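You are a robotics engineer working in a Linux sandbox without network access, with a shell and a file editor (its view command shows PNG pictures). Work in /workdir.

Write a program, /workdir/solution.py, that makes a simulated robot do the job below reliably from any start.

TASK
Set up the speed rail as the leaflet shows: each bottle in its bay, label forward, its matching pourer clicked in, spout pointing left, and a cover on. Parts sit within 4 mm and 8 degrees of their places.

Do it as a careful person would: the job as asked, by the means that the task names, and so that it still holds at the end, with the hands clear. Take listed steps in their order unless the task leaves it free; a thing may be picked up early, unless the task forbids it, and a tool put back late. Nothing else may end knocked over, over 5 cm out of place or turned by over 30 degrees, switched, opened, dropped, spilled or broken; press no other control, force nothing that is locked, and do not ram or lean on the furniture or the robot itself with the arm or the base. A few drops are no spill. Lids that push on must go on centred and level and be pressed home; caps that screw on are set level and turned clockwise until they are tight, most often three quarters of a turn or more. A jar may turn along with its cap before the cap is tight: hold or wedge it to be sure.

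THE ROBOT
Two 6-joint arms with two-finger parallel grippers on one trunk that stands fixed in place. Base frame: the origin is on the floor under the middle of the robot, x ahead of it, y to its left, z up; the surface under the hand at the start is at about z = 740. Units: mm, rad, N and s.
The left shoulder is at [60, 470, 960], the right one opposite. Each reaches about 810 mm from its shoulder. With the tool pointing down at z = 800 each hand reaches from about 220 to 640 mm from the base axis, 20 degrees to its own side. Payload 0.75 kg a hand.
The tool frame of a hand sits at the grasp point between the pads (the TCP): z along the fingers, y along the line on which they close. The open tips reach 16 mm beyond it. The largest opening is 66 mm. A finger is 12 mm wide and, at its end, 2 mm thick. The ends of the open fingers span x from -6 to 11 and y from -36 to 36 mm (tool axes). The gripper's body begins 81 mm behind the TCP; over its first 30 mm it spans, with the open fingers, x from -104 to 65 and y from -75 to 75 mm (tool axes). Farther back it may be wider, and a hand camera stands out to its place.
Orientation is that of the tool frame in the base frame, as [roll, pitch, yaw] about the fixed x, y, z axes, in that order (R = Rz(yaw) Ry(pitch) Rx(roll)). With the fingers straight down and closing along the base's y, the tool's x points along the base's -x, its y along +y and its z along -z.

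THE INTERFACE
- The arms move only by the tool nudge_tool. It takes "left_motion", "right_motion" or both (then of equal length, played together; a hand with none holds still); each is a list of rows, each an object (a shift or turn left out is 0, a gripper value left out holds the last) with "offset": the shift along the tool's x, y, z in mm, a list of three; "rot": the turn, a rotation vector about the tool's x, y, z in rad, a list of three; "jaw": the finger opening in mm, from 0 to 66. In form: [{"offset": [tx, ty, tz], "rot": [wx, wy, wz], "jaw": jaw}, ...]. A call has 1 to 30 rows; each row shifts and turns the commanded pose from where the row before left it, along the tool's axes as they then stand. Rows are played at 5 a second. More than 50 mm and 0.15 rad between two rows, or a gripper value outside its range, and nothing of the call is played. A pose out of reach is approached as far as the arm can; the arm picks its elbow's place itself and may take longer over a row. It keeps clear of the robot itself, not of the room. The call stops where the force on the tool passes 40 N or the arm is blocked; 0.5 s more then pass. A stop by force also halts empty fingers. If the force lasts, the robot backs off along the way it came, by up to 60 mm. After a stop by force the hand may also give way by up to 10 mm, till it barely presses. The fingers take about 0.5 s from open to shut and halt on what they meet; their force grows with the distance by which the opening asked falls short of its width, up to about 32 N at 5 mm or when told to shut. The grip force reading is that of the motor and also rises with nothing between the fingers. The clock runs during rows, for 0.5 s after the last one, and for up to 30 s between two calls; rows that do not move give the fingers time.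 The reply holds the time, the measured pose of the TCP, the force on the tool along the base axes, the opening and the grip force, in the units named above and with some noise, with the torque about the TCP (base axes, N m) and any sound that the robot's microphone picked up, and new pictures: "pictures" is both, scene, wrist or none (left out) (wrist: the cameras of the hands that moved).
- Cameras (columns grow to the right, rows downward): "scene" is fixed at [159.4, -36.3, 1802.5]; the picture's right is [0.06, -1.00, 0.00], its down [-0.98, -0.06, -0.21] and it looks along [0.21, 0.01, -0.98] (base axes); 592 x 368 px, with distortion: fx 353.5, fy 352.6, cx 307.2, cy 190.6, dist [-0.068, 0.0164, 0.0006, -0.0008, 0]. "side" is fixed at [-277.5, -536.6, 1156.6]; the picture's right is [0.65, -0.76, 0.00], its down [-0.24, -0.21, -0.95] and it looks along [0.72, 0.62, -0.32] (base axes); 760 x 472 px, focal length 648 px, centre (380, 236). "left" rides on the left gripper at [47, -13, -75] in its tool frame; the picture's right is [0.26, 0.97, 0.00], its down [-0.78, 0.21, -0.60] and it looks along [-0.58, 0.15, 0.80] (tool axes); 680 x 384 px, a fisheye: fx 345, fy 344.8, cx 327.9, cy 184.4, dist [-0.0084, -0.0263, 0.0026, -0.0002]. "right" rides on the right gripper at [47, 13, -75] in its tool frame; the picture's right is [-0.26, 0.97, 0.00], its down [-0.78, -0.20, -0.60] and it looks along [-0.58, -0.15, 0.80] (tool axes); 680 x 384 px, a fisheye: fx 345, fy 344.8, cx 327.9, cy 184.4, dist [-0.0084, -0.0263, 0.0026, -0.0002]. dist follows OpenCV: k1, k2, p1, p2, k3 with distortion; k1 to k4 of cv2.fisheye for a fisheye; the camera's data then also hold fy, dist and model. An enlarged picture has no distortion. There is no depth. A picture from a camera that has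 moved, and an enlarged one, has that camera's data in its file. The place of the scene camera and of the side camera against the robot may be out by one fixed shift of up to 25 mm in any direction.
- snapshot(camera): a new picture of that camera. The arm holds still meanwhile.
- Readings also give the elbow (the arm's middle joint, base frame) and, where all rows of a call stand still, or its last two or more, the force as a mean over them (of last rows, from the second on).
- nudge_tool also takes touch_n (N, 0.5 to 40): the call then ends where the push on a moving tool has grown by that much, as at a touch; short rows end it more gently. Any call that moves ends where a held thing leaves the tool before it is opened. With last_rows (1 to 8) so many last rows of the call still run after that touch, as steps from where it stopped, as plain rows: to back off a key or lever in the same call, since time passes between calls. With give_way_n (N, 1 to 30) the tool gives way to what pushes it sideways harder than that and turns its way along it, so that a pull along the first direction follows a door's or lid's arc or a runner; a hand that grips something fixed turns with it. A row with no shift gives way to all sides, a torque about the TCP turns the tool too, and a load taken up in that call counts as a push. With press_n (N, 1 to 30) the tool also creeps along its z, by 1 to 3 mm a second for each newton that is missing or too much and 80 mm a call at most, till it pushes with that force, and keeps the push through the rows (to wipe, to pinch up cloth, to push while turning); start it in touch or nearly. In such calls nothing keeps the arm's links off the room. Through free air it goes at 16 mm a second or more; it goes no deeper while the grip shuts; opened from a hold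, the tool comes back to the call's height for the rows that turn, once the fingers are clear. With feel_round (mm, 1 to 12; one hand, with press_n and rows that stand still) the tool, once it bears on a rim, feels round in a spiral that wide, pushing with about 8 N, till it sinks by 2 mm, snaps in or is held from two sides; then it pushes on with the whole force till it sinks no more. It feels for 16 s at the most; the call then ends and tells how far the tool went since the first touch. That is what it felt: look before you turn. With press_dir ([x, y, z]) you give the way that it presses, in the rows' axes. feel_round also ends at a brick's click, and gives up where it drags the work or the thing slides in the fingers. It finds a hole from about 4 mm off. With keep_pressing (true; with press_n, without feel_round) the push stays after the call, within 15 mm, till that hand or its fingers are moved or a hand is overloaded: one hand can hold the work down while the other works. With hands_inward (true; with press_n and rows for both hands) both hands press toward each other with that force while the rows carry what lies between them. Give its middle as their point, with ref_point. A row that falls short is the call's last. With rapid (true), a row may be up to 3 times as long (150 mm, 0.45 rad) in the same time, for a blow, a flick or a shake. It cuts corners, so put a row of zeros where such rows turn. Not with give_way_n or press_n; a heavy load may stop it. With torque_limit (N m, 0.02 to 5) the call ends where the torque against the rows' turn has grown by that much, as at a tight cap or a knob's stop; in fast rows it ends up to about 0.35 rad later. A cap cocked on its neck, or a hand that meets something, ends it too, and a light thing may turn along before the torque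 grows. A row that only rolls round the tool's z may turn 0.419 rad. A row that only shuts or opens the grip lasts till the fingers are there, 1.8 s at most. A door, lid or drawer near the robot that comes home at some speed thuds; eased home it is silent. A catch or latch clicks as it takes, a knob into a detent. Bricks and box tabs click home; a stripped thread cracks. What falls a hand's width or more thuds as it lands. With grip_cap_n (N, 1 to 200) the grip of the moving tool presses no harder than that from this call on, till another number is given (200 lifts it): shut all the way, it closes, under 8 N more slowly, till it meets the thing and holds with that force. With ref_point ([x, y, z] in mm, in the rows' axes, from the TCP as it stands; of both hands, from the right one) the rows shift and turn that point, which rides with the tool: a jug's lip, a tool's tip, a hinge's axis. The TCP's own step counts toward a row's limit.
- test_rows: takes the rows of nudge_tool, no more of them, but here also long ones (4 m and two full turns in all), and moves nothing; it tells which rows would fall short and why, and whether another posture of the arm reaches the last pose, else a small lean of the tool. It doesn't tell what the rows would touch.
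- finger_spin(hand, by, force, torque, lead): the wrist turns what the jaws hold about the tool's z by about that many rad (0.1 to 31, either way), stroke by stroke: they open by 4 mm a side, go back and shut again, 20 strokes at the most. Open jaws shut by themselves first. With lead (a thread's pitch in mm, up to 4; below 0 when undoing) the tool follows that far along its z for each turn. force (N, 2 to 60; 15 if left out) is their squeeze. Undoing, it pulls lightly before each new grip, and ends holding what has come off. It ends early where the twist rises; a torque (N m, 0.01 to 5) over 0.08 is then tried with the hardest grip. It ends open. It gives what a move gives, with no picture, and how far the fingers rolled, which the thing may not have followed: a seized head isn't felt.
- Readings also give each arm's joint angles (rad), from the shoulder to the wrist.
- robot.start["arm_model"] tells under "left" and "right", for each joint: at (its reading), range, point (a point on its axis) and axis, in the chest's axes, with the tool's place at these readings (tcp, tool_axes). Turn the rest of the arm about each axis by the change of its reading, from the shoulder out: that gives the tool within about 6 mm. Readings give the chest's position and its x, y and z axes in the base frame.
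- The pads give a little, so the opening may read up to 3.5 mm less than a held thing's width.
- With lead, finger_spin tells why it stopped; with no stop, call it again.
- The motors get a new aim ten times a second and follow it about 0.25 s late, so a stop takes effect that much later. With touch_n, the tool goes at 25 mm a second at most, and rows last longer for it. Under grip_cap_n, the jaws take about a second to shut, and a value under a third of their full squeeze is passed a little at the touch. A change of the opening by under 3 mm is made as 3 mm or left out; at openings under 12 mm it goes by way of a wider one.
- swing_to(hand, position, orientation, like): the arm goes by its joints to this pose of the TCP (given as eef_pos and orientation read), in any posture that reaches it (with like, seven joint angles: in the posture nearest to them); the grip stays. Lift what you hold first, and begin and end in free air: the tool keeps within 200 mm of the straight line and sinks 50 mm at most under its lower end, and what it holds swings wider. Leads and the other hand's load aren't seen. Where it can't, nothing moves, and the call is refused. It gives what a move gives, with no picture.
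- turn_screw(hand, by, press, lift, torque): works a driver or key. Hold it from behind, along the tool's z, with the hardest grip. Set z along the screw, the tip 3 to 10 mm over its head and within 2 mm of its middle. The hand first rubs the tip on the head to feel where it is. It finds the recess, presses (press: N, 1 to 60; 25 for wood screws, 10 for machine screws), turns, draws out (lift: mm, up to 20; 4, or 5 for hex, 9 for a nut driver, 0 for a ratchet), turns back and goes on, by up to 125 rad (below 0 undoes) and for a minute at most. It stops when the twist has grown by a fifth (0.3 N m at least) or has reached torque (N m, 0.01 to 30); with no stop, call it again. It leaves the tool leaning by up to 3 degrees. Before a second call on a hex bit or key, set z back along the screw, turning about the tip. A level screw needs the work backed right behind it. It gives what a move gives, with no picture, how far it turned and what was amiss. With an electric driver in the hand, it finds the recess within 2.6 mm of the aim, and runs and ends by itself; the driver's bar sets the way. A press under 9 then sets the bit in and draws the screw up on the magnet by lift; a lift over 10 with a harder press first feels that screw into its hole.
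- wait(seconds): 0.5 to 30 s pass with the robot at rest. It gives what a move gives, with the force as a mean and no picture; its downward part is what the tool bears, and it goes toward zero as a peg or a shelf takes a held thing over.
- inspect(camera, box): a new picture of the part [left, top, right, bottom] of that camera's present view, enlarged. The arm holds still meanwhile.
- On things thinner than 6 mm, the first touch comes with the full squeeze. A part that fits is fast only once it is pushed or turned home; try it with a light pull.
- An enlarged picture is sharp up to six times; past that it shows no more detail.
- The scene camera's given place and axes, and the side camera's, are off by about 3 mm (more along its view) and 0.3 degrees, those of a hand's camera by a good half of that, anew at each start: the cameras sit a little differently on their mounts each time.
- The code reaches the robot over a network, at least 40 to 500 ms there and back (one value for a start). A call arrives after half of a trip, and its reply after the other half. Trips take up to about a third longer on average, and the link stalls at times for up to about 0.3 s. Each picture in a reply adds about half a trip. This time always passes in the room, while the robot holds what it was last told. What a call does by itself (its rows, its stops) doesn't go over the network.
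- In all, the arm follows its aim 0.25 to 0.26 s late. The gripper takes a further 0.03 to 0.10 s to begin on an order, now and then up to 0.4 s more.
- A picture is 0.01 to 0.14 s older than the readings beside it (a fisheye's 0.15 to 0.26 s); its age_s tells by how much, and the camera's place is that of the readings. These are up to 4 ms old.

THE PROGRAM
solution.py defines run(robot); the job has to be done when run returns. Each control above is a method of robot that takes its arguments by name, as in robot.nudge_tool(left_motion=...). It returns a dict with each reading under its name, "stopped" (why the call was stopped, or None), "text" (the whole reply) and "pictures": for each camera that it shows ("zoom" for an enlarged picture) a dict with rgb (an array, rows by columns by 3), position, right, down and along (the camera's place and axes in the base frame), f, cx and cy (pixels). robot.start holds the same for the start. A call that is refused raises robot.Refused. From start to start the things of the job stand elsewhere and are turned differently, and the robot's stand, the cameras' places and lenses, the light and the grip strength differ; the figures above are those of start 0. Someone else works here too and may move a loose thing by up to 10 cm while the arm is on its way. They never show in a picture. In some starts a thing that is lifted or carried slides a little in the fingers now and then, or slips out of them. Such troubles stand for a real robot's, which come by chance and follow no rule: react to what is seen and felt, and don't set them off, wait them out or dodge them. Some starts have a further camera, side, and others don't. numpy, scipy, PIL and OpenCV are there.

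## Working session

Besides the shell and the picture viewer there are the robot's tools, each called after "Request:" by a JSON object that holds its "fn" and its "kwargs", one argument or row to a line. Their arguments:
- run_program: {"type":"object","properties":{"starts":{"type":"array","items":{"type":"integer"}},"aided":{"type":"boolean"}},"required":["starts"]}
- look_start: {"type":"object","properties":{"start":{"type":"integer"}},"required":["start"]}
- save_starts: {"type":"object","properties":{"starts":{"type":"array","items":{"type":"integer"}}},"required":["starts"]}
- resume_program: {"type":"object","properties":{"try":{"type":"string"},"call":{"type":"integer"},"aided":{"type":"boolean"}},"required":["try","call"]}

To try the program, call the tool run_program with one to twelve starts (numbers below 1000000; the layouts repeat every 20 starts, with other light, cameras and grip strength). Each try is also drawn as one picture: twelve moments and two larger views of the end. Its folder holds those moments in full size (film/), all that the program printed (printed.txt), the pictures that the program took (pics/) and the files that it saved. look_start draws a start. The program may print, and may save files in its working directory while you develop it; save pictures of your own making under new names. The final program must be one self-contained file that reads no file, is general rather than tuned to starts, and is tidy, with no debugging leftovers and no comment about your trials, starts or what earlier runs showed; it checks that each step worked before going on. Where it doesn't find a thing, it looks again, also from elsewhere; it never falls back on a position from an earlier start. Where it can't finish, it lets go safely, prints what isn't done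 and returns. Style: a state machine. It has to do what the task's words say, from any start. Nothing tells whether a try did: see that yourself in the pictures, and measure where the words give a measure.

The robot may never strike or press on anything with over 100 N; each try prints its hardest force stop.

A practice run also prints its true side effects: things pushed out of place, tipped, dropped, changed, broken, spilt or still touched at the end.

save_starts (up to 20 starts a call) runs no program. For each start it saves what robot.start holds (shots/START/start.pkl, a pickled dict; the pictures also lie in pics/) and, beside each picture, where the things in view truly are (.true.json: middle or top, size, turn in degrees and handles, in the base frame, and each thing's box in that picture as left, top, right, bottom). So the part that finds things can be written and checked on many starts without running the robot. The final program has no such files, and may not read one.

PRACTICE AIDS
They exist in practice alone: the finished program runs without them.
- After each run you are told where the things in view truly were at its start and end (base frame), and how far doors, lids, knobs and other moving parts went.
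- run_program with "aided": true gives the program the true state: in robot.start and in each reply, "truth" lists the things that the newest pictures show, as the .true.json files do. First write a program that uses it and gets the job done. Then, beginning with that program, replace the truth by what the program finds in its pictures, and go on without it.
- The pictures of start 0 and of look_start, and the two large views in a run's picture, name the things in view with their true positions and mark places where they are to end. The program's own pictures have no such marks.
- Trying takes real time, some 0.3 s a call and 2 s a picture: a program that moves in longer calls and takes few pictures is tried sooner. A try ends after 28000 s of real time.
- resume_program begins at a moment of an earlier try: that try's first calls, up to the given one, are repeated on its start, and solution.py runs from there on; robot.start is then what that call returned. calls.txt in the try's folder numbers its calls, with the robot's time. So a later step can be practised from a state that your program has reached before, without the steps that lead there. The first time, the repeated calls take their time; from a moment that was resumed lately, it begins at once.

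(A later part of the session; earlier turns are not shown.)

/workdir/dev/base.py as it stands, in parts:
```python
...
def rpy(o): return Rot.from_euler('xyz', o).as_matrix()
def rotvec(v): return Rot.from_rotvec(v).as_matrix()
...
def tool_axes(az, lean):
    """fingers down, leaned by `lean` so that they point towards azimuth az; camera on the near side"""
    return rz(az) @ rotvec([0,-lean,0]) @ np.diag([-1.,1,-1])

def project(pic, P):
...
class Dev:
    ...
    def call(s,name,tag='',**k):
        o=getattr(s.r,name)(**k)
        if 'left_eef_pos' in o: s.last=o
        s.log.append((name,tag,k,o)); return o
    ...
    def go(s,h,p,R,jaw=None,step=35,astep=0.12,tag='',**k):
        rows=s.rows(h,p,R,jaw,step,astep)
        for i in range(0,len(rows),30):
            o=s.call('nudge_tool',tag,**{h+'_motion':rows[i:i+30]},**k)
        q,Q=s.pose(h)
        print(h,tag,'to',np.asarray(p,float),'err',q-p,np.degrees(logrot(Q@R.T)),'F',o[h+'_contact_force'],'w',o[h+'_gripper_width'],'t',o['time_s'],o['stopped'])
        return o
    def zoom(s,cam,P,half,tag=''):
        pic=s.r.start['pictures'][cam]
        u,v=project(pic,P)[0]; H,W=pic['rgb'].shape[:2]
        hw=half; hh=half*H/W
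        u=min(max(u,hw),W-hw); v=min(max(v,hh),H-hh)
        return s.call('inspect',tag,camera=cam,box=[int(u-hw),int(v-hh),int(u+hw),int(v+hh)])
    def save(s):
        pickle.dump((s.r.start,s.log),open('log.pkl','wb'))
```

View /workdir/dev/a.png

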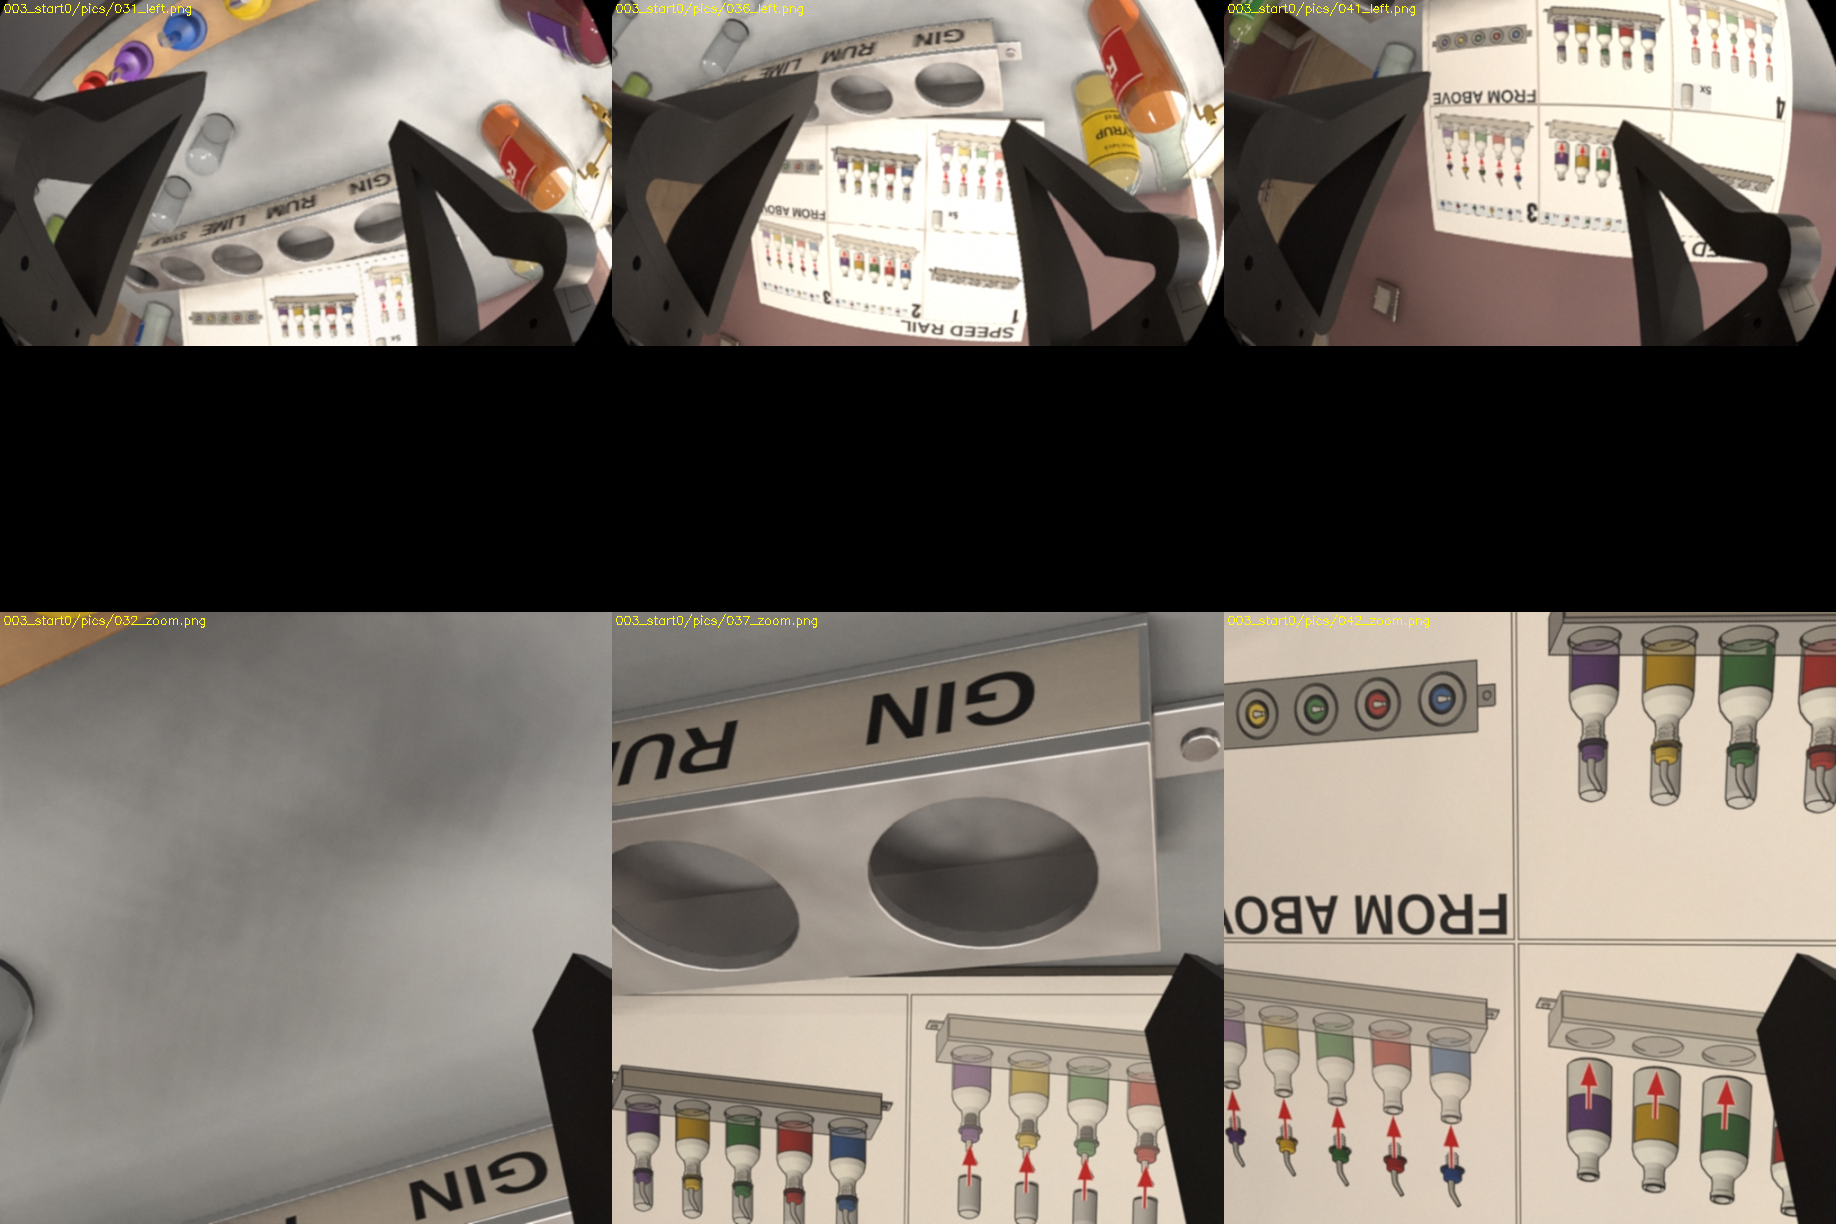

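View /workdir/dev/b.png

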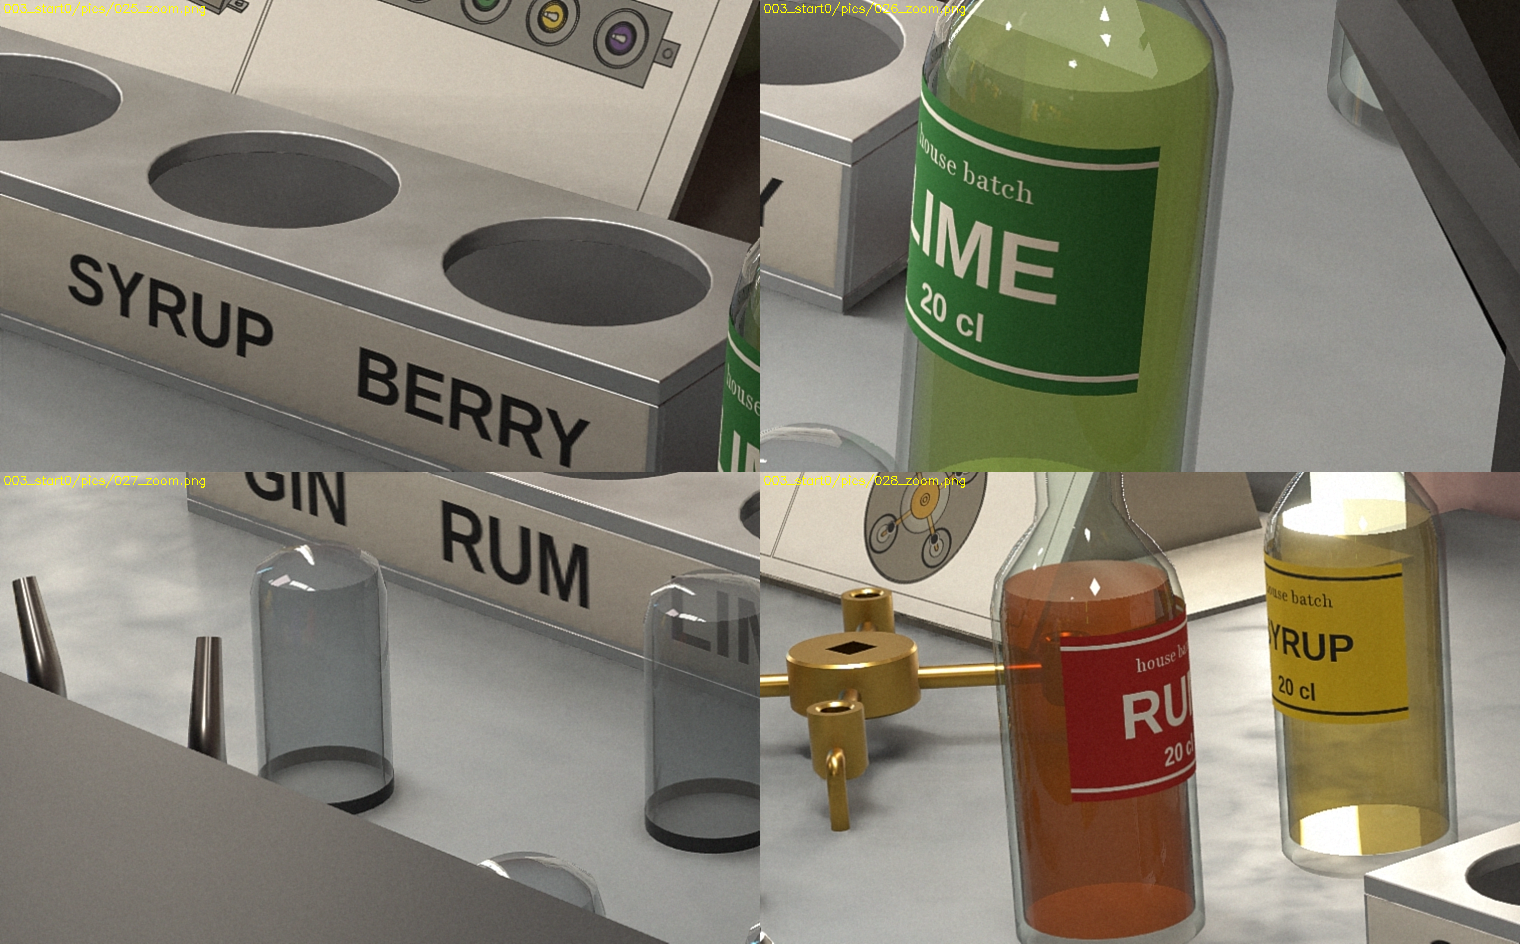

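```bash
cd /workdir; cat > dev/t.py <<'E'
import sys; sys.path.insert(0,'dev')
from base import *
np.set_printoptions(precision=4)
for s in (0,1,2):
  S=pickle.load(open(f'shots/{s}/start.pkl','rb'))
  for h in ('left','right'):
    m=S['arm_model'][h]
    P=[np.array(p) for p in m['point']]; A=[np.array(a) for a in m['axis']]; tcp=np.array(m['tcp']); T=np.array(m['tool_axes']).T
    for j in range(7):
        if j==2: continue
        R=rotvec(-A[j]/np.linalg.norm(A[j])*m['at'][j])
        for k in range(j+1,7): P[k]=P[j]+R@(P[k]-P[j]); A[k]=R@A[k]
        tcp=P[j]+R@(tcp-P[j]); T=R@T
    if s==0:
        for j in range(7): print(h,j,P[j],A[j])
    print(tcp,T.T.ravel())
    pic=S['pictures'][h]; R=rpy(S[h+'_orientation'])
    print('cam',R.T@(pic['position']-S[h+'_eef_pos']),R.T@pic['right'],R.T@pic['down'],R.T@pic['along'])
st,log=pickle.load(open('runs/003_start0/log.pkl','rb'))
seen={}
for n,t,k,o in log:
    for x in o.get('truth') or []: seen[x['name']]=x
for x in seen.values(): print(x)
print(log[0][3].keys())
E
python3 dev/t.py
```

```text
left 0 [ 60. 470. -48.] [ 0.  0. -1.]
left 1 [ 60. 470.   0.] [0. 1. 0.]
left 2 [ 60. 470.   0.] [0. 0. 0.]
left 3 [119.5708 470.0032 300.0291] [ 0.  1. -0.]
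left 4 [119.631  470.0224 500.0099] [ 0. -0. -1.]
left 5 [119.6081 470.0012 600.0355] [ 0.0001  1.     -0.0001]
left 6 [119.6632 470.0031 704.7496] [ 0.0001 -0.0001 -1.    ]
[119.487  469.9859 799.7596] [ 1.     -0.0009  0.001   0.0009  1.     -0.0001 -0.0009  0.0001  1.    ]
cam [ 47.3281 -12.4238 -75.0395] [0.2551 0.967  0.0003] [-0.7757  0.2047 -0.597 ] [-0.5773  0.1521  0.8022]
right 0 [  60.  -470.   -48.1] [0. 0. 1.]
right 1 [  60. -470.    0.] [0. 1. 0.]
right 2 [  60. -470.    0.] [0. 0. 0.]
right 3 [ 119.5603 -470.0001  300.0251] [ 0.  1. -0.]
right 4 [ 119.5602 -469.9668  500.0322] [-0.  0.  1.]
right 5 [ 119.5575 -469.9395  599.966 ] [0. 1. 0.]
right 6 [ 119.554  -469.941   704.6825] [ 0.     -0.0001  1.    ]
[ 119.459  -469.9792  799.697 ] [ 1.      0.0007  0.0007 -0.0007  1.      0.0001 -0.0008 -0.0001  1.    ]
cam [ 47.8001  12.8522 -74.9074] [-0.2569  0.9665  0.0011] [-0.7757 -0.2055 -0.5966] [-0.5762 -0.1541  0.8025]
[119.5354 470.0265 799.7064] [ 1.     -0.0007  0.0007  0.0008  1.      0.     -0.0007 -0.      1.0001]
cam [ 47.3777 -13.0358 -75.5142] [0.2577 0.9663 0.0008] [-0.7762  0.2076 -0.5955] [-0.5754  0.1529  0.8033]
[ 119.4469 -470.019   799.7452] [ 1.      0.0007  0.0009 -0.0007  1.      0.     -0.0008  0.      1.    ]
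cam [ 47.655   12.0254 -74.8396] [-0.2541  0.9671  0.0017] [-0.7763 -0.203  -0.5968] [-0.5769 -0.153   0.8024]
[119.4033 470.0071 799.76  ] [ 1.     -0.0008  0.0008  0.0008  1.      0.     -0.0008 -0.0001  1.    ]
cam [ 46.5076 -12.5766 -75.2304] [ 0.2548  0.967  -0.0019] [-0.7754  0.2032 -0.5977] [-0.5777  0.1537  0.8017]
[ 119.5703 -469.9817  799.7746] [ 1.      0.0008  0.0009 -0.0007  1.      0.0001 -0.0009 -0.0001  1.    ]
cam [ 46.8791  11.9658 -74.8659] [-0.2575  0.9663 -0.0022] [-0.7749 -0.2078 -0.5969] [-0.5772 -0.152   0.8023]
{'name': 'gin batch bottle', 'centre': [605.0, -235.0, 820.0], 'size': [56.0, 56.0, 160.0], 'yaw': -22.0, 'tilt': 0, 'foot_top_z': [740.0, 900.0]}
{'name': 'dust cover', 'centre': [271.0, -252.0, 771.0], 'size': [33.0, 33.0, 62.0], 'yaw': -16.0, 'tilt': 0, 'foot_top_z': [740.0, 802.0]}
{'name': 'rum batch bottle', 'centre': [412.0, 362.0, 820.0], 'size': [56.0, 56.0, 160.0], 'yaw': 23.0, 'tilt': 0, 'foot_top_z': [740.0, 900.0]}
{'name': 'lime batch bottle', 'centre': [356.0, -255.0, 820.0], 'size': [56.0, 56.0, 160.0], 'yaw': -109.0, 'tilt': 0, 'foot_top_z': [740.0, 900.0]}
{'name': 'syrup batch bottle', 'centre': [514.0, 360.0, 820.0], 'size': [56.0, 56.0, 160.0], 'yaw': -89.0, 'tilt': 0, 'foot_top_z': [740.0, 900.0]}
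{'name': 'berry batch bottle', 'centre': [285.0, 402.0, 820.0], 'size': [56.0, 56.0, 160.0], 'yaw': 71.0, 'tilt': 0, 'foot_top_z': [740.0, 900.0]}
{'name': 'blue pourer', 'centre': [220.0, 125.0, 789.0], 'size': [34.0, 34.0, 81.0], 'yaw': -60.0, 'tilt': 0, 'foot_top_z': [748.0, 829.0]}
{'name': 'red pourer', 'centre': [221.0, 21.0, 789.0], 'size': [34.0, 34.0, 81.0], 'yaw': -140.0, 'tilt': 0, 'foot_top_z': [748.0, 829.0]}
{'name': 'green pourer', 'centre': [219.0, 229.0, 789.0], 'size': [34.0, 34.0, 81.0], 'yaw': -15.0, 'tilt': 0, 'foot_top_z': [748.0, 829.0]}
{'name': 'yellow pourer', 'centre': [220.0, 177.0, 789.0], 'size': [34.0, 34.0, 81.0], 'yaw': -90.0, 'tilt': 0, 'foot_top_z': [748.0, 829.0]}
{'name': 'purple pourer', 'centre': [220.0, 73.0, 789.0], 'size': [34.0, 34.0, 81.0], 'yaw': -110.0, 'tilt': 0, 'foot_top_z': [748.0, 829.0]}
{'name': 'ice strainer', 'centre': [250.0, 650.0, 765.0], 'size': [56.0, 56.0, 51.0], 'yaw': 90.0, 'tilt': 0, 'foot_top_z': [740.0, 791.0]}
{'name': 'pourer block', 'centre': [220.0, 125.0, 756.0], 'size': [256.0, 44.0, 32.0], 'yaw': -90.0, 'tilt': 0, 'foot_top_z': [740.0, 772.0]}
{'name': 'speed rail leaflet', 'centre': [642.0, 84.0, 873.0], 'size': [420.0, 193.0, 265.0], 'yaw': -97.0, 'tilt': 0, 'foot_top_z': [740.0, 1005.0]}
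dict_keys(['stopped', 'text', 'time_s', 'left_eef_pos', 'left_orientation', 'left_contact_force', 'left_ft_torque', 'left_gripper_width', 'left_grasp_force', 'left_joint angles', 'left_elbow', 'right_eef_pos', 'right_orientation', 'right_contact_force', 'right_ft_torque', 'right_gripper_width', 'right_grasp_force', 'right_joint angles', 'right_elbow', "left joints allow a turn about the tool's z of", 'chest position', 'chest axes', 'truth', 'pictures'])
```

```bash
cd /workdir; cat >> dev/base.py <<'E'

SIDE={'left':1,'right':-1}
LIM=np.array([[-3.054,3.054],[-1.815,1.2217],[0.035,3.107],[-3.054,3.054],[-1.8326,2.199],[-3.054,3.054]])
def ry(a):
    c,s=math.cos(a),math.sin(a); return np.array([[c,0,s],[0,1,0],[-s,0,c]])
def rz(a):
    c,s=math.cos(a),math.sin(a); return np.array([[c,-s,0],[s,c,0],[0,0,1]])
def joints(o,h):
    q=o[h+'_joint angles']; return np.array([q[0],q[1],q[3],q[4],q[5],q[6]],float)
def fk(h,q,full=False):
    s=-SIDE[h]; p=np.array([60.,470*SIDE[h],960]); P=[];A=[]
    R=np.eye(3); P.append(p);A.append(s*R[:,2]); R=rz(s*q[0])
    P.append(p);A.append(R[:,1]); R=R@ry(q[1]); p=p+R@[59.55,0,300]
    P.append(p);A.append(R[:,1]); R=R@ry(q[2]); p=p+R@[0,0,300]
    P.append(p);A.append(s*R[:,2]); R=R@rz(s*q[3])
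    P.append(p);A.append(R[:,1]); R=R@ry(q[4])
    P.append(p);A.append(s*R[:,2]); R=R@rz(s*q[5]); p=p+R@[0,0,199.7]
    return (p,R,np.array(P),np.array(A)) if full else (p,R)
def ik(h,p,R):
    s=-SIDE[h]; w=np.asarray(p,float)-199.7*R[:,2]-[60,470*SIDE[h],960]
    az=math.atan2(w[1],w[0]); r=math.hypot(w[0],w[1]); d=math.hypot(r,w[2])
    L=math.hypot(59.55,300); b=math.atan2(59.55,300)
    c=(d*d-L*L-300**2)/(2*L*300)
    if abs(c)>1: return None
    e=math.acos(c); q1=math.atan2(r,w[2])-math.atan2(300*math.sin(e),L+300*math.cos(e))-b; q2=e+b
    M=(rz(az)@ry(q1+q2)).T@R
    q4=math.acos(min(1,max(-1,M[2,2]))); a3=math.atan2(M[1,2],M[0,2]); a5=math.atan2(M[2,1],-M[2,0])
    q=np.array([s*az,q1,q2,s*a3,q4,s*a5])
    if (q<LIM[:,0]).any() or (q>LIM[:,1]).any(): return None
    return q
def rays(pic,uv):
    uv=np.atleast_2d(np.asarray(uv,float)); f=pic['f']; fy=pic.get('fy',f); m=pic.get('model')
    x=(uv[:,0]-pic['cx'])/f; y=(uv[:,1]-pic['cy'])/fy
    if m=='fisheye':
        k=pic['dist']; d=np.hypot(x,y); t=d.copy()
        for _ in range(8): t=d/(1+k[0]*t**2+k[1]*t**4+k[2]*t**6+k[3]*t**8)
        s=np.sin(t)/np.maximum(d,1e-9); D=np.stack([x*s,y*s,np.cos(t)],-1)
    else:
        u,v=x,y
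        if m=='radial':
            k1,k2,p1,p2,k3=pic['dist']
            for _ in range(8):
                r2=u*u+v*v; s=1+k1*r2+k2*r2**2+k3*r2**3
                u,v=(x-2*p1*u*v-p2*(r2+2*u*u))/s,(y-p1*(r2+2*v*v)-2*p2*u*v)/s
        D=np.stack([u,v,np.ones_like(u)],-1); D/=np.linalg.norm(D,axis=1)[:,None]
    return D@np.array([pic['right'],pic['down'],pic['along']])
E
cat > dev/e2.py <<'E'
def run(robot):
    d=Dev(robot)
    d.go('left',[200,620,1100],tool_axes(0.0,0.0))
    d.go('right',[200,-620,1100],tool_axes(0.0,0.0))
    o=d.call('snapshot','scene',camera='scene')
    L=[t for t in o['truth'] if 'leaflet' in t['name']]
    c=np.array(L[0]['centre']) if L else np.array([650,60,873.])
    d.zoom('scene',c,110,'leaf')
    for dy in (-130,0,130):
        for dx,dz in ((-60,-70),(30,70)): d.zoom('scene',c+[dx,dy,dz],49,'leaf6')
    d.zoom('scene',c+[-180,-20,-93],90,'rail')
    for dy in (-110,110): d.zoom('scene',c+[-180,dy,-93],49,'rail6')
    rng=np.random.default_rng(1)
    for h in ('left','right'):
        sg=SIDE[h]; n=0
        while n<22:
            p=np.array([rng.uniform(230,c[0]-190),c[1]+sg*rng.uniform(-100,280),rng.uniform(960,1020)])
            az=math.atan2(c[1]-p[1],c[0]-p[0])+rng.uniform(-0.35,0.35); lean=rng.uniform(0.0,0.8)
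            R=tool_axes(az,lean)@rotvec([rng.normal()*0.12,0,0])
            q=ik(h,p,R)
            if q is None or q[2]<0.5 or q[4]<0.3: continue
            n+=1
            o=d.go(h,p,R,tag='cal',pictures='wrist')
            d.call('inspect','calz',camera=h,box=[136,0,520,384])
            if n%4==0:
                d.go(h,p+[0,0,40],R)
                o=d.go(h,p,R,tag='cal',pictures='wrist')
                d.call('inspect','calz',camera=h,box=[136,0,520,384])
        for box in ([0,0,680,384],[228,0,428,60],[0,0,200,100]):
            o=d.call('inspect','box',camera=h,box=box); z=o['pictures']['zoom']; print(box,z['f'],z['cx'],z['cy'],z['rgb'].shape,z['along'],o['text'])
        d.go(h,[250,sg*300,1100],tool_axes(0.0,0.0))
        d.go(h,[200,sg*620,1100],tool_axes(0.0,0.0))
    d.save()
E
cat dev/base.py dev/e2.py > solution.py
```

```text
(no output)
```

Request:
{"fn": "run_program", "kwargs": {
  "starts": [0,4],
  "aided": true
}}

```text
start 0: the program ran to its end; ended at 165 s after 141 calls; force stops 0; side effects: none; picture: runs/004_start0/film.png
truly, at the start (base frame, mm): gin batch bottle middle [605.0, -235.0, 820.0], turned -22.0 degrees; dust cover middle [318.0, 90.0, 771.0], turned 146.0 degrees; rum batch bottle middle [412.0, 362.0, 820.0], turned 23.0 degrees; dust cover middle [365.0, 7.0, 771.0], turned 121.0 degrees; lime batch bottle middle [356.0, -255.0, 820.0], turned -109.0 degrees; dust cover middle [250.0, -121.0, 771.0], turned 132.0 degrees; syrup batch bottle middle [514.0, 360.0, 820.0], turned -89.0 degrees; dust cover middle [228.0, -62.0, 771.0], turned -92.0 degrees; berry batch bottle middle [285.0, 402.0, 820.0], turned 71.0 degrees; dust cover middle [271.0, -252.0, 771.0], turned -16.0 degrees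; blue pourer middle [220.0, 125.0, 789.0], turned -60.0 degrees; red pourer middle [221.0, 21.0, 789.0], turned -140.0 degrees; green pourer middle [219.0, 229.0, 789.0], turned -15.0 degrees; yellow pourer middle [220.0, 177.0, 789.0], turned -90.0 degrees; purple pourer middle [220.0, 73.0, 789.0], turned -110.0 degrees; pourer block middle [220.0, 125.0, 756.0], turned -90.0 degrees
truly, at the end (base frame, mm): gin batch bottle middle [605.0, -235.0, 820.0], turned -22.0 degrees; dust cover middle [318.0, 90.0, 771.0], turned 146.0 degrees; rum batch bottle middle [412.0, 362.0, 820.0], turned 23.0 degrees; dust cover middle [365.0, 7.0, 771.0], turned 121.0 degrees; lime batch bottle middle [356.0, -255.0, 820.0], turned -109.0 degrees; dust cover middle [250.0, -121.0, 771.0], turned 132.0 degrees; syrup batch bottle middle [514.0, 360.0, 820.0], turned -89.0 degrees; dust cover middle [228.0, -62.0, 771.0], turned -92.0 degrees; berry batch bottle middle [285.0, 402.0, 820.0], turned 71.0 degrees; dust cover middle [271.0, -252.0, 771.0], turned -16.0 degrees; blue pourer middle [220.0, 125.0, 789.0], turned -60.0 degrees; red pourer middle [221.0, 21.0, 789.0], turned -140.0 degrees; green pourer middle [219.0, 229.0, 789.0], turned -15.0 degrees; yellow pourer middle [220.0, 177.0, 789.0], turned -90.0 degrees; purple pourer middle [220.0, 73.0, 789.0], turned -110.0 degrees; ice strainer middle [250.0, 650.0, 765.0], turned 90.0 degrees
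 None
right  to [ 384.47 -161.11 1056.33] err [-0.47 -2.39 -4.23] [0.08 0.24 0.15] F [-4.8, -6.8, -5.7] w 65.9 t 127.8 None
right cal to [ 384.47 -161.11 1016.33] err [ 1.23 -0.19  5.37] [ 0.64 -0.28  0.24] F [0.9, 0.9, 3.3] w 65.9 t 129.0 None
right cal to [251.52 -67.82 975.62] err [-1.72 -0.88 -4.52] [-0.88  0.19  0.39] F [4.1, 10.2, 0.9] w 65.9 t 131.3 None
right cal to [400.42 -87.26 996.39] err [-1.92 -1.74 -1.59] [ 0.44  0.36 -0.18] F [-6.2, -8.8, -3.2] w 65.9 t 133.6 None
right cal to [265.96  13.45 961.19] err [-1.06 -2.75 -2.69] [-0.13 -0.49  0.54] F [-4.6, -13.0, -2.7] w 65.9 t 135.9 None
right cal to [ 336.55 -176.12  979.  ] err [ 1.85  2.82 -1.8 ] [ 0.12  0.64 -0.45] F [3.6, 7.2, 0.5] w 65.9 t 138.4 None
right  to [ 336.55 -176.12 1019.  ] err [ 0.95  1.12 -7.6 ] [-0.54  0.61 -0.25] F [0.5, 0.4, -5.4] w 65.9 t 140.1 None
right cal to [ 336.55 -176.12  979.  ] err [0.95 1.22 4.8 ] [ 0.7  -0.32 -0.24] F [-0.3, 0.8, 4.0] w 65.9 t 141.2 None
right cal to [ 251.39 -206.01 1005.2 ] err [ 0.01 -0.19 -4.3 ] [-0.28  0.16  0.25] F [0.0, -0.5, -4.7] w 65.9 t 143.5 None
right cal to [ 308.01 -172.29  985.13] err [0.19 1.69 1.47] [ 0.29  0.3  -0.27] F [2.5, 4.1, 1.9] w 65.9 t 146.0 None
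right cal to [ 237.38 -146.82 1007.21] err [ 0.72 -2.18 -2.01] [-0.05 -0.27 -0.  ] F [-1.1, -3.9, -3.5] w 65.9 t 148.1 None
right cal to [ 310.36 -126.98  963.92] err [-3.56 -1.22 -0.32] [ 0.16 -0.45  0.35] F [-5.1, -6.8, -2.5] w 65.9 t 150.4 None
right  to [ 310.36 -126.98 1003.92] err [-2.56  0.28 -9.32] [-0.75  0.31  0.03] F [-0.1, 0.5, -4.8] w 65.9 t 152.1 None
right cal to [ 310.36 -126.98  963.92] err [-1.16  3.58  6.88] [ 0.65 -0.55  0.17] F [0.5, 1.1, 3.6] w 65.9 t 153.3 None
right cal to [358.2  -29.61 985.47] err [-0.7  -1.69  1.73] [0.01 0.63 0.03] F [-3.2, -10.1, -1.0] w 65.9 t 155.6 None
right cal to [ 321.84 -199.86  998.93] err [ 1.96  3.16 -3.43] [-0.06  0.12 -0.26] F [6.1, 6.2, 0.8] w 65.9 t 158.5 None
[0, 0, 680, 384] 158.5 339.9 339.9 (680, 680, 3) [ 0.51  0.36 -0.78] 0.46 times; it has an f, cx and cy of its own
[228, 0, 428, 60] 1016.0 339.4 845.5 (680, 680, 3) [ 0.51  0.36 -0.78] 2.94 times; it has an f, cx and cy of its own
[0, 0, 200, 100] 361.5 775.0 775.0 (680, 680, 3) [ 0.51  0.36 -0.78] 1.05 times; it has an f, cx and cy of its own
right  to [ 250. -300. 1100.] err [-0.1  2.8 -0.9] [ 0.72 -0.28  0.49] F [4.5, 5.2, 3.1] w 65.9 t 162.4 None
right  to [ 200. -620. 1100.] err [ 0.   2.1 -7.1] [1.81 0.12 0.09] F [-2.9, 3.9, -4.1] w 65.9 t 165.2 None

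start 4: the program ran to its end; ended at 163 s after 141 calls; force stops 0; side effects: none; picture: runs/004_start4/film.png
truly, at the start (base frame, mm): gin batch bottle middle [610.0, -226.0, 820.0], turned -145.0 degrees; dust cover middle [436.0, 47.0, 771.0], turned 86.0 degrees; rum batch bottle middle [461.0, 434.0, 820.0], turned 100.0 degrees; dust cover middle [397.0, -52.0, 771.0], turned -167.0 degrees; lime batch bottle middle [445.0, -242.0, 820.0], turned 157.0 degrees; dust cover middle [309.0, 5.0, 771.0], turned 89.0 degrees; syrup batch bottle middle [622.0, 440.0, 820.0], turned 167.0 degrees; dust cover middle [490.0, -171.0, 771.0], turned 99.0 degrees; berry batch bottle middle [365.0, 423.0, 820.0], turned 14.0 degrees; dust cover middle [400.0, -116.0, 771.0], turned 117.0 degrees; blue pourer middle [351.0, 197.0, 789.0], turned -55.0 degrees; red pourer middle [360.0, 93.0, 789.0], turned -135.0 degrees; green pourer middle [341.0, 300.0, 789.0], turned -10.0 degrees; yellow pourer middle [346.0, 249.0, 789.0], turned -85.0 degrees; purple pourer middle [356.0, 145.0, 789.0], turned -105.0 degrees; pourer block middle [351.0, 197.0, 756.0], turned -85.0 degrees
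truly, at the end (base frame, mm): gin batch bottle middle [610.0, -226.0, 820.0], turned -145.0 degrees; dust cover middle [436.0, 47.0, 771.0], turned 86.0 degrees; rum batch bottle middle [461.0, 434.0, 820.0], turned 100.0 degrees; dust cover middle [397.0, -52.0, 771.0], turned -167.0 degrees; lime batch bottle middle [445.0, -242.0, 820.0], turned 157.0 degrees; dust cover middle [309.0, 5.0, 771.0], turned 89.0 degrees; syrup batch bottle middle [622.0, 440.0, 820.0], turned 167.0 degrees; dust cover middle [490.0, -171.0, 771.0], turned 99.0 degrees; berry batch bottle middle [365.0, 423.0, 820.0], turned 14.0 degrees; dust cover middle [400.0, -116.0, 771.0], turned 117.0 degrees; blue pourer middle [351.0, 197.0, 789.0], turned -55.0 degrees; red pourer middle [360.0, 93.0, 789.0], turned -135.0 degrees; green pourer middle [341.0, 300.0, 789.0], turned -10.0 degrees; yellow pourer middle [346.0, 249.0, 789.0], turned -85.0 degrees; purple pourer middle [356.0, 145.0, 789.0], turned -105.0 degrees; ice strainer middle [350.0, 700.0, 765.0], turned 90.0 degrees
e
right  to [ 384.47 -161.11 1056.33] err [-1.27 -1.59  1.67] [0.34 0.22 0.12] F [-7.4, -7.5, -4.1] w 66.1 t 125.5 None
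right cal to [ 384.47 -161.11 1016.33] err [0.13 0.71 5.57] [ 0.67 -0.02  0.43] F [0.2, 1.1, 2.7] w 66.1 t 126.6 None
right cal to [251.52 -67.82 975.62] err [ 0.68 -0.38 -6.22] [-0.85  0.72  0.19] F [3.8, 10.4, 0.2] w 66.1 t 128.9 None
right cal to [400.42 -87.26 996.39] err [-2.02 -1.24 -1.79] [ 0.24  0.55 -0.01] F [-5.3, -9.0, -2.6] w 66.1 t 131.2 None
right cal to [265.96  13.45 961.19] err [-2.16 -0.25  0.91] [-0.37 -0.22  0.08] F [-5.0, -12.0, -2.6] w 66.1 t 133.5 None
right cal to [ 336.55 -176.12  979.  ] err [-0.95  1.32 -4.  ] [-0.1   0.75 -0.71] F [4.6, 8.2, 0.0] w 66.1 t 136.0 None
right  to [ 336.55 -176.12 1019.  ] err [-1.15 -1.08 -7.4 ] [-0.84  0.63  0.05] F [1.6, 0.7, -6.4] w 66.1 t 137.7 None
right cal to [ 336.55 -176.12  979.  ] err [-0.45  1.12  6.4 ] [ 0.66 -0.03 -0.09] F [0.0, 0.8, 4.1] w 66.1 t 138.8 None
right cal to [ 251.39 -206.01 1005.2 ] err [-0.69 -0.69 -5.4 ] [-0.67  0.28  0.16] F [0.6, 1.0, -4.5] w 66.1 t 141.1 None
right cal to [ 308.01 -172.29  985.13] err [-0.41  0.49  0.47] [ 0.33  0.49 -0.53] F [2.3, 3.9, 1.1] w 66.1 t 143.6 None
right cal to [ 237.38 -146.82 1007.21] err [-0.28 -2.28 -5.01] [-0.1   0.08 -0.23] F [-1.1, -2.0, -4.3] w 66.1 t 145.7 None
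right cal to [ 310.36 -126.98  963.92] err [-1.46 -2.12  0.18] [ 0.16 -0.03  0.15] F [-4.9, -6.4, -1.9] w 66.1 t 148.0 None
right  to [ 310.36 -126.98 1003.92] err [  0.04  -1.42 -10.12] [-1.01  0.83  0.01] F [0.6, 1.9, -4.8] w 66.1 t 149.7 None
right cal to [ 310.36 -126.98  963.92] err [0.44 1.28 6.38] [ 0.52 -0.05 -0.12] F [0.8, 2.0, 3.5] w 66.1 t 150.8 None
right cal to [358.2  -29.61 985.47] err [-1.9  -3.29  0.23] [ 0.11  0.61 -0.18] F [-3.3, -8.7, -0.3] w 66.1 t 153.1 None
right cal to [ 321.84 -199.86  998.93] err [-0.14  1.56 -6.33] [-0.17  0.41 -0.09] F [4.2, 5.4, -2.4] w 66.1 t 156.0 None
[0, 0, 680, 384] 158.5 339.9 339.9 (680, 680, 3) [ 0.5   0.35 -0.79] 0.46 times; it has an f, cx and cy of its own
[228, 0, 428, 60] 1016.0 339.4 845.5 (680, 680, 3) [ 0.5   0.35 -0.79] 2.94 times; it has an f, cx and cy of its own
[0, 0, 200, 100] 361.5 775.0 775.0 (680, 680, 3) [ 0.5   0.35 -0.79] 1.05 times; it has an f, cx and cy of its own
right  to [ 250. -300. 1100.] err [ 0.1  0.4 -4.7] [0.2  0.69 0.38] F [2.0, 2.0, -1.0] w 66.1 t 159.9 None
right  to [ 200. -620. 1100.] err [-3.   3.  -6.8] [ 1.7   0.23 -0.04] F [-3.6, 3.0, -5.8] w 66.1 t 162.7 None
```

```bash
cd /workdir; cat > dev/t.py <<'E'
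import sys; sys.path.insert(0,'dev')
from base import *
ims=[]
for r in ('004_start0','004_start4'):
  st,log=pickle.load(open(f'runs/{r}/log.pkl','rb'))
  for n,t,k,o in log:
    if t in('leaf','rail'):
        im=o['pictures']['zoom']['rgb']; S=np.zeros((400,680,3),np.uint8); S[:im.shape[0],:im.shape[1]]=im; ims.append(S)
        print([x for x in o['truth'] if 'leaf' in x['name'] or 'rail' in x['name']])
  B=[o for n,t,k,o in log if t=='box']
for o in B[:2]: ims.append(cv2.resize(o['pictures']['zoom']['rgb'],(400,400)))
S=np.vstack([np.hstack(ims[0:2]+[ims[4]]),np.hstack(ims[2:4]+[ims[5]])])
cv2.imwrite('dev/a.png',S[...,::-1])
E
python3 dev/t.py
```

```text
[]
[]
[]
[]
```

View /workdir/dev/a.png

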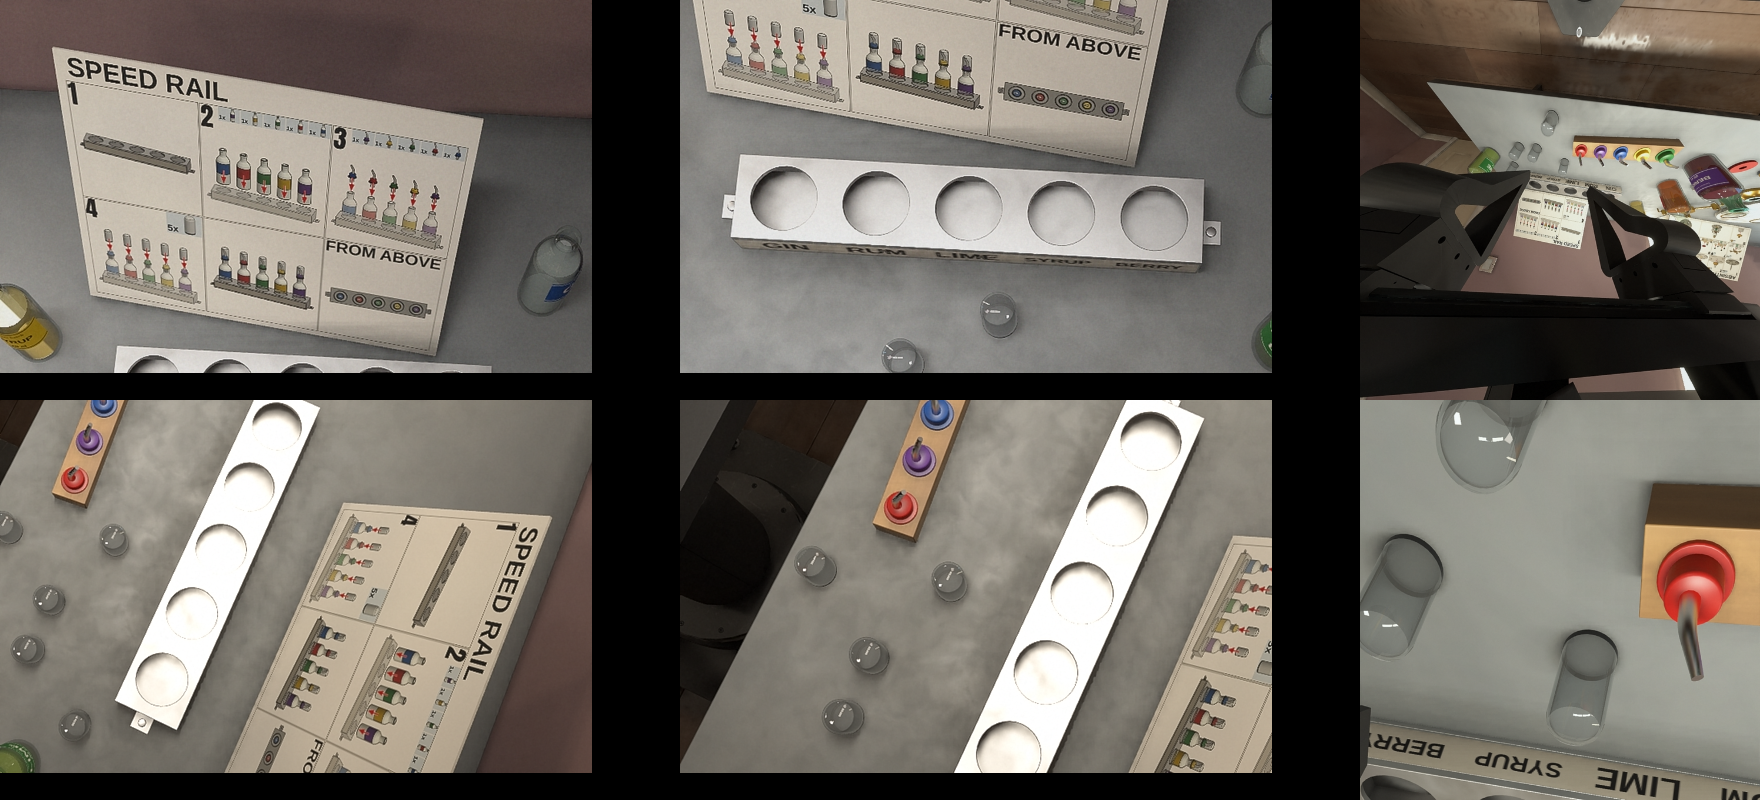

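```bash
cd /workdir; cat > dev/leaf.py <<'E'
import sys; sys.path.insert(0,'/workdir/dev')
from base import *
from scipy.optimize import least_squares
from scipy.ndimage import map_coordinates, gaussian_filter
def gray(p): return cv2.cvtColor(p['rgb'],cv2.COLOR_RGB2GRAY)
def camR(p): 
    M=np.array([p['right'],p['down'],p['along']]).T; U,_,V=np.linalg.svd(M); return U@V
def rect(pic,p,R,S=2,W=420,H=297):
    xs,ys=np.meshgrid((np.arange(W*S)+.5)/S-W/2,(np.arange(int(H*S))+.5)/S-H/2)
    P=p+xs.reshape(-1,1)*R[:,0]+ys.reshape(-1,1)*R[:,1]
    uv=project(pic,P).astype(np.float32).reshape(xs.shape+(2,))
    uv[((P-pic['position'])@pic['along']<1).reshape(xs.shape)]=-100
    uv-=0.5*HALF
    return cv2.remap(gray(pic),uv[...,0],uv[...,1],cv2.INTER_LINEAR),uv
HALF=1
if __name__=='__main__':
    st,log=pickle.load(open('runs/004_start0/log.pkl','rb'))
    pic=[o for n,t,k,o in log if t=='leaf'][0]['pictures']['zoom']
    g=gray(pic).astype(float)
    C=np.array([(52,47),(483,119),(436,355),(91,294)],float); lines=[]
    for i in range(4):
        a,b=C[i],C[(i+1)%4]; d=(b-a)/np.linalg.norm(b-a); n=np.array([d[1],-d[0]]); pts=[]
        for t in np.linspace(.05,.95,60):
            s=np.arange(-3,3.01,.25); q=a+(b-a)*t+s[:,None]*n
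            v=map_coordinates(g,[q[:,1],q[:,0]],order=3); gr=-np.gradient(v); w=np.clip(gr-gr.max()*.4,0,None); pts.append((q*w[:,None]).sum(0)/w.sum())
        l=cv2.fitLine(np.array(pts,np.float32),cv2.DIST_HUBER,0,.01,.01).ravel(); lines.append(np.cross([l[2],l[3],1],[l[2]+l[0],l[3]+l[1],1]))
    C=np.array([(lambda x:x[:2]/x[2])(np.cross(lines[i-1],lines[i])) for i in range(4)])+.5; print(C)
    def model(x):
        R=rz(x[3])@ry(x[4])@np.array([[0,-1,0],[0,0,-1],[1,0,0.]]).T
        return x[:3],R
    def res(x):
        p,R=model(x); h=x[5]/2
        return (project(pic,[p+a*210*R[:,0]+b*h*R[:,1] for a,b in((-1,-1),(1,-1),(1,1),(-1,1))])-C).ravel()
    r=least_squares(res,[600,80,873,-.1,.4,297]); print(r.x,np.degrees(r.x[3:5]),r.fun)
    p,R=model(r.x)
    acc=0;wt=0
    for n,t,k,o in log:
        if t in('leaf','leaf6'):
            z=o['pictures']['zoom']; im,uv=rect(z,p,R); H,W=z['rgb'].shape[:2]
            w=np.clip(np.minimum(np.minimum(uv[...,0],W-1-uv[...,0]),np.minimum(uv[...,1],H-1-uv[...,1])),0,30)*(1 if t=='leaf6' else .02)
            acc=acc+w*im/np.percentile(im[w>0],70); wt=wt+w
    T=np.clip(acc/np.maximum(wt,1e-6)*200,0,255).astype(np.uint8); cv2.imwrite('dev/leafT.png',T)
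E
python3 dev/leaf.py
```

```text
[[ 51.7   46.5 ]
 [483.9  118.63]
 [435.57 356.15]
 [ 90.51 295.09]]
[611.81  94.48 882.66  -0.13   0.53 301.35] [-7.27 30.11] [-0.01  0.02 -0.03 -0.03  0.03  0.05  0.01 -0.04]
```

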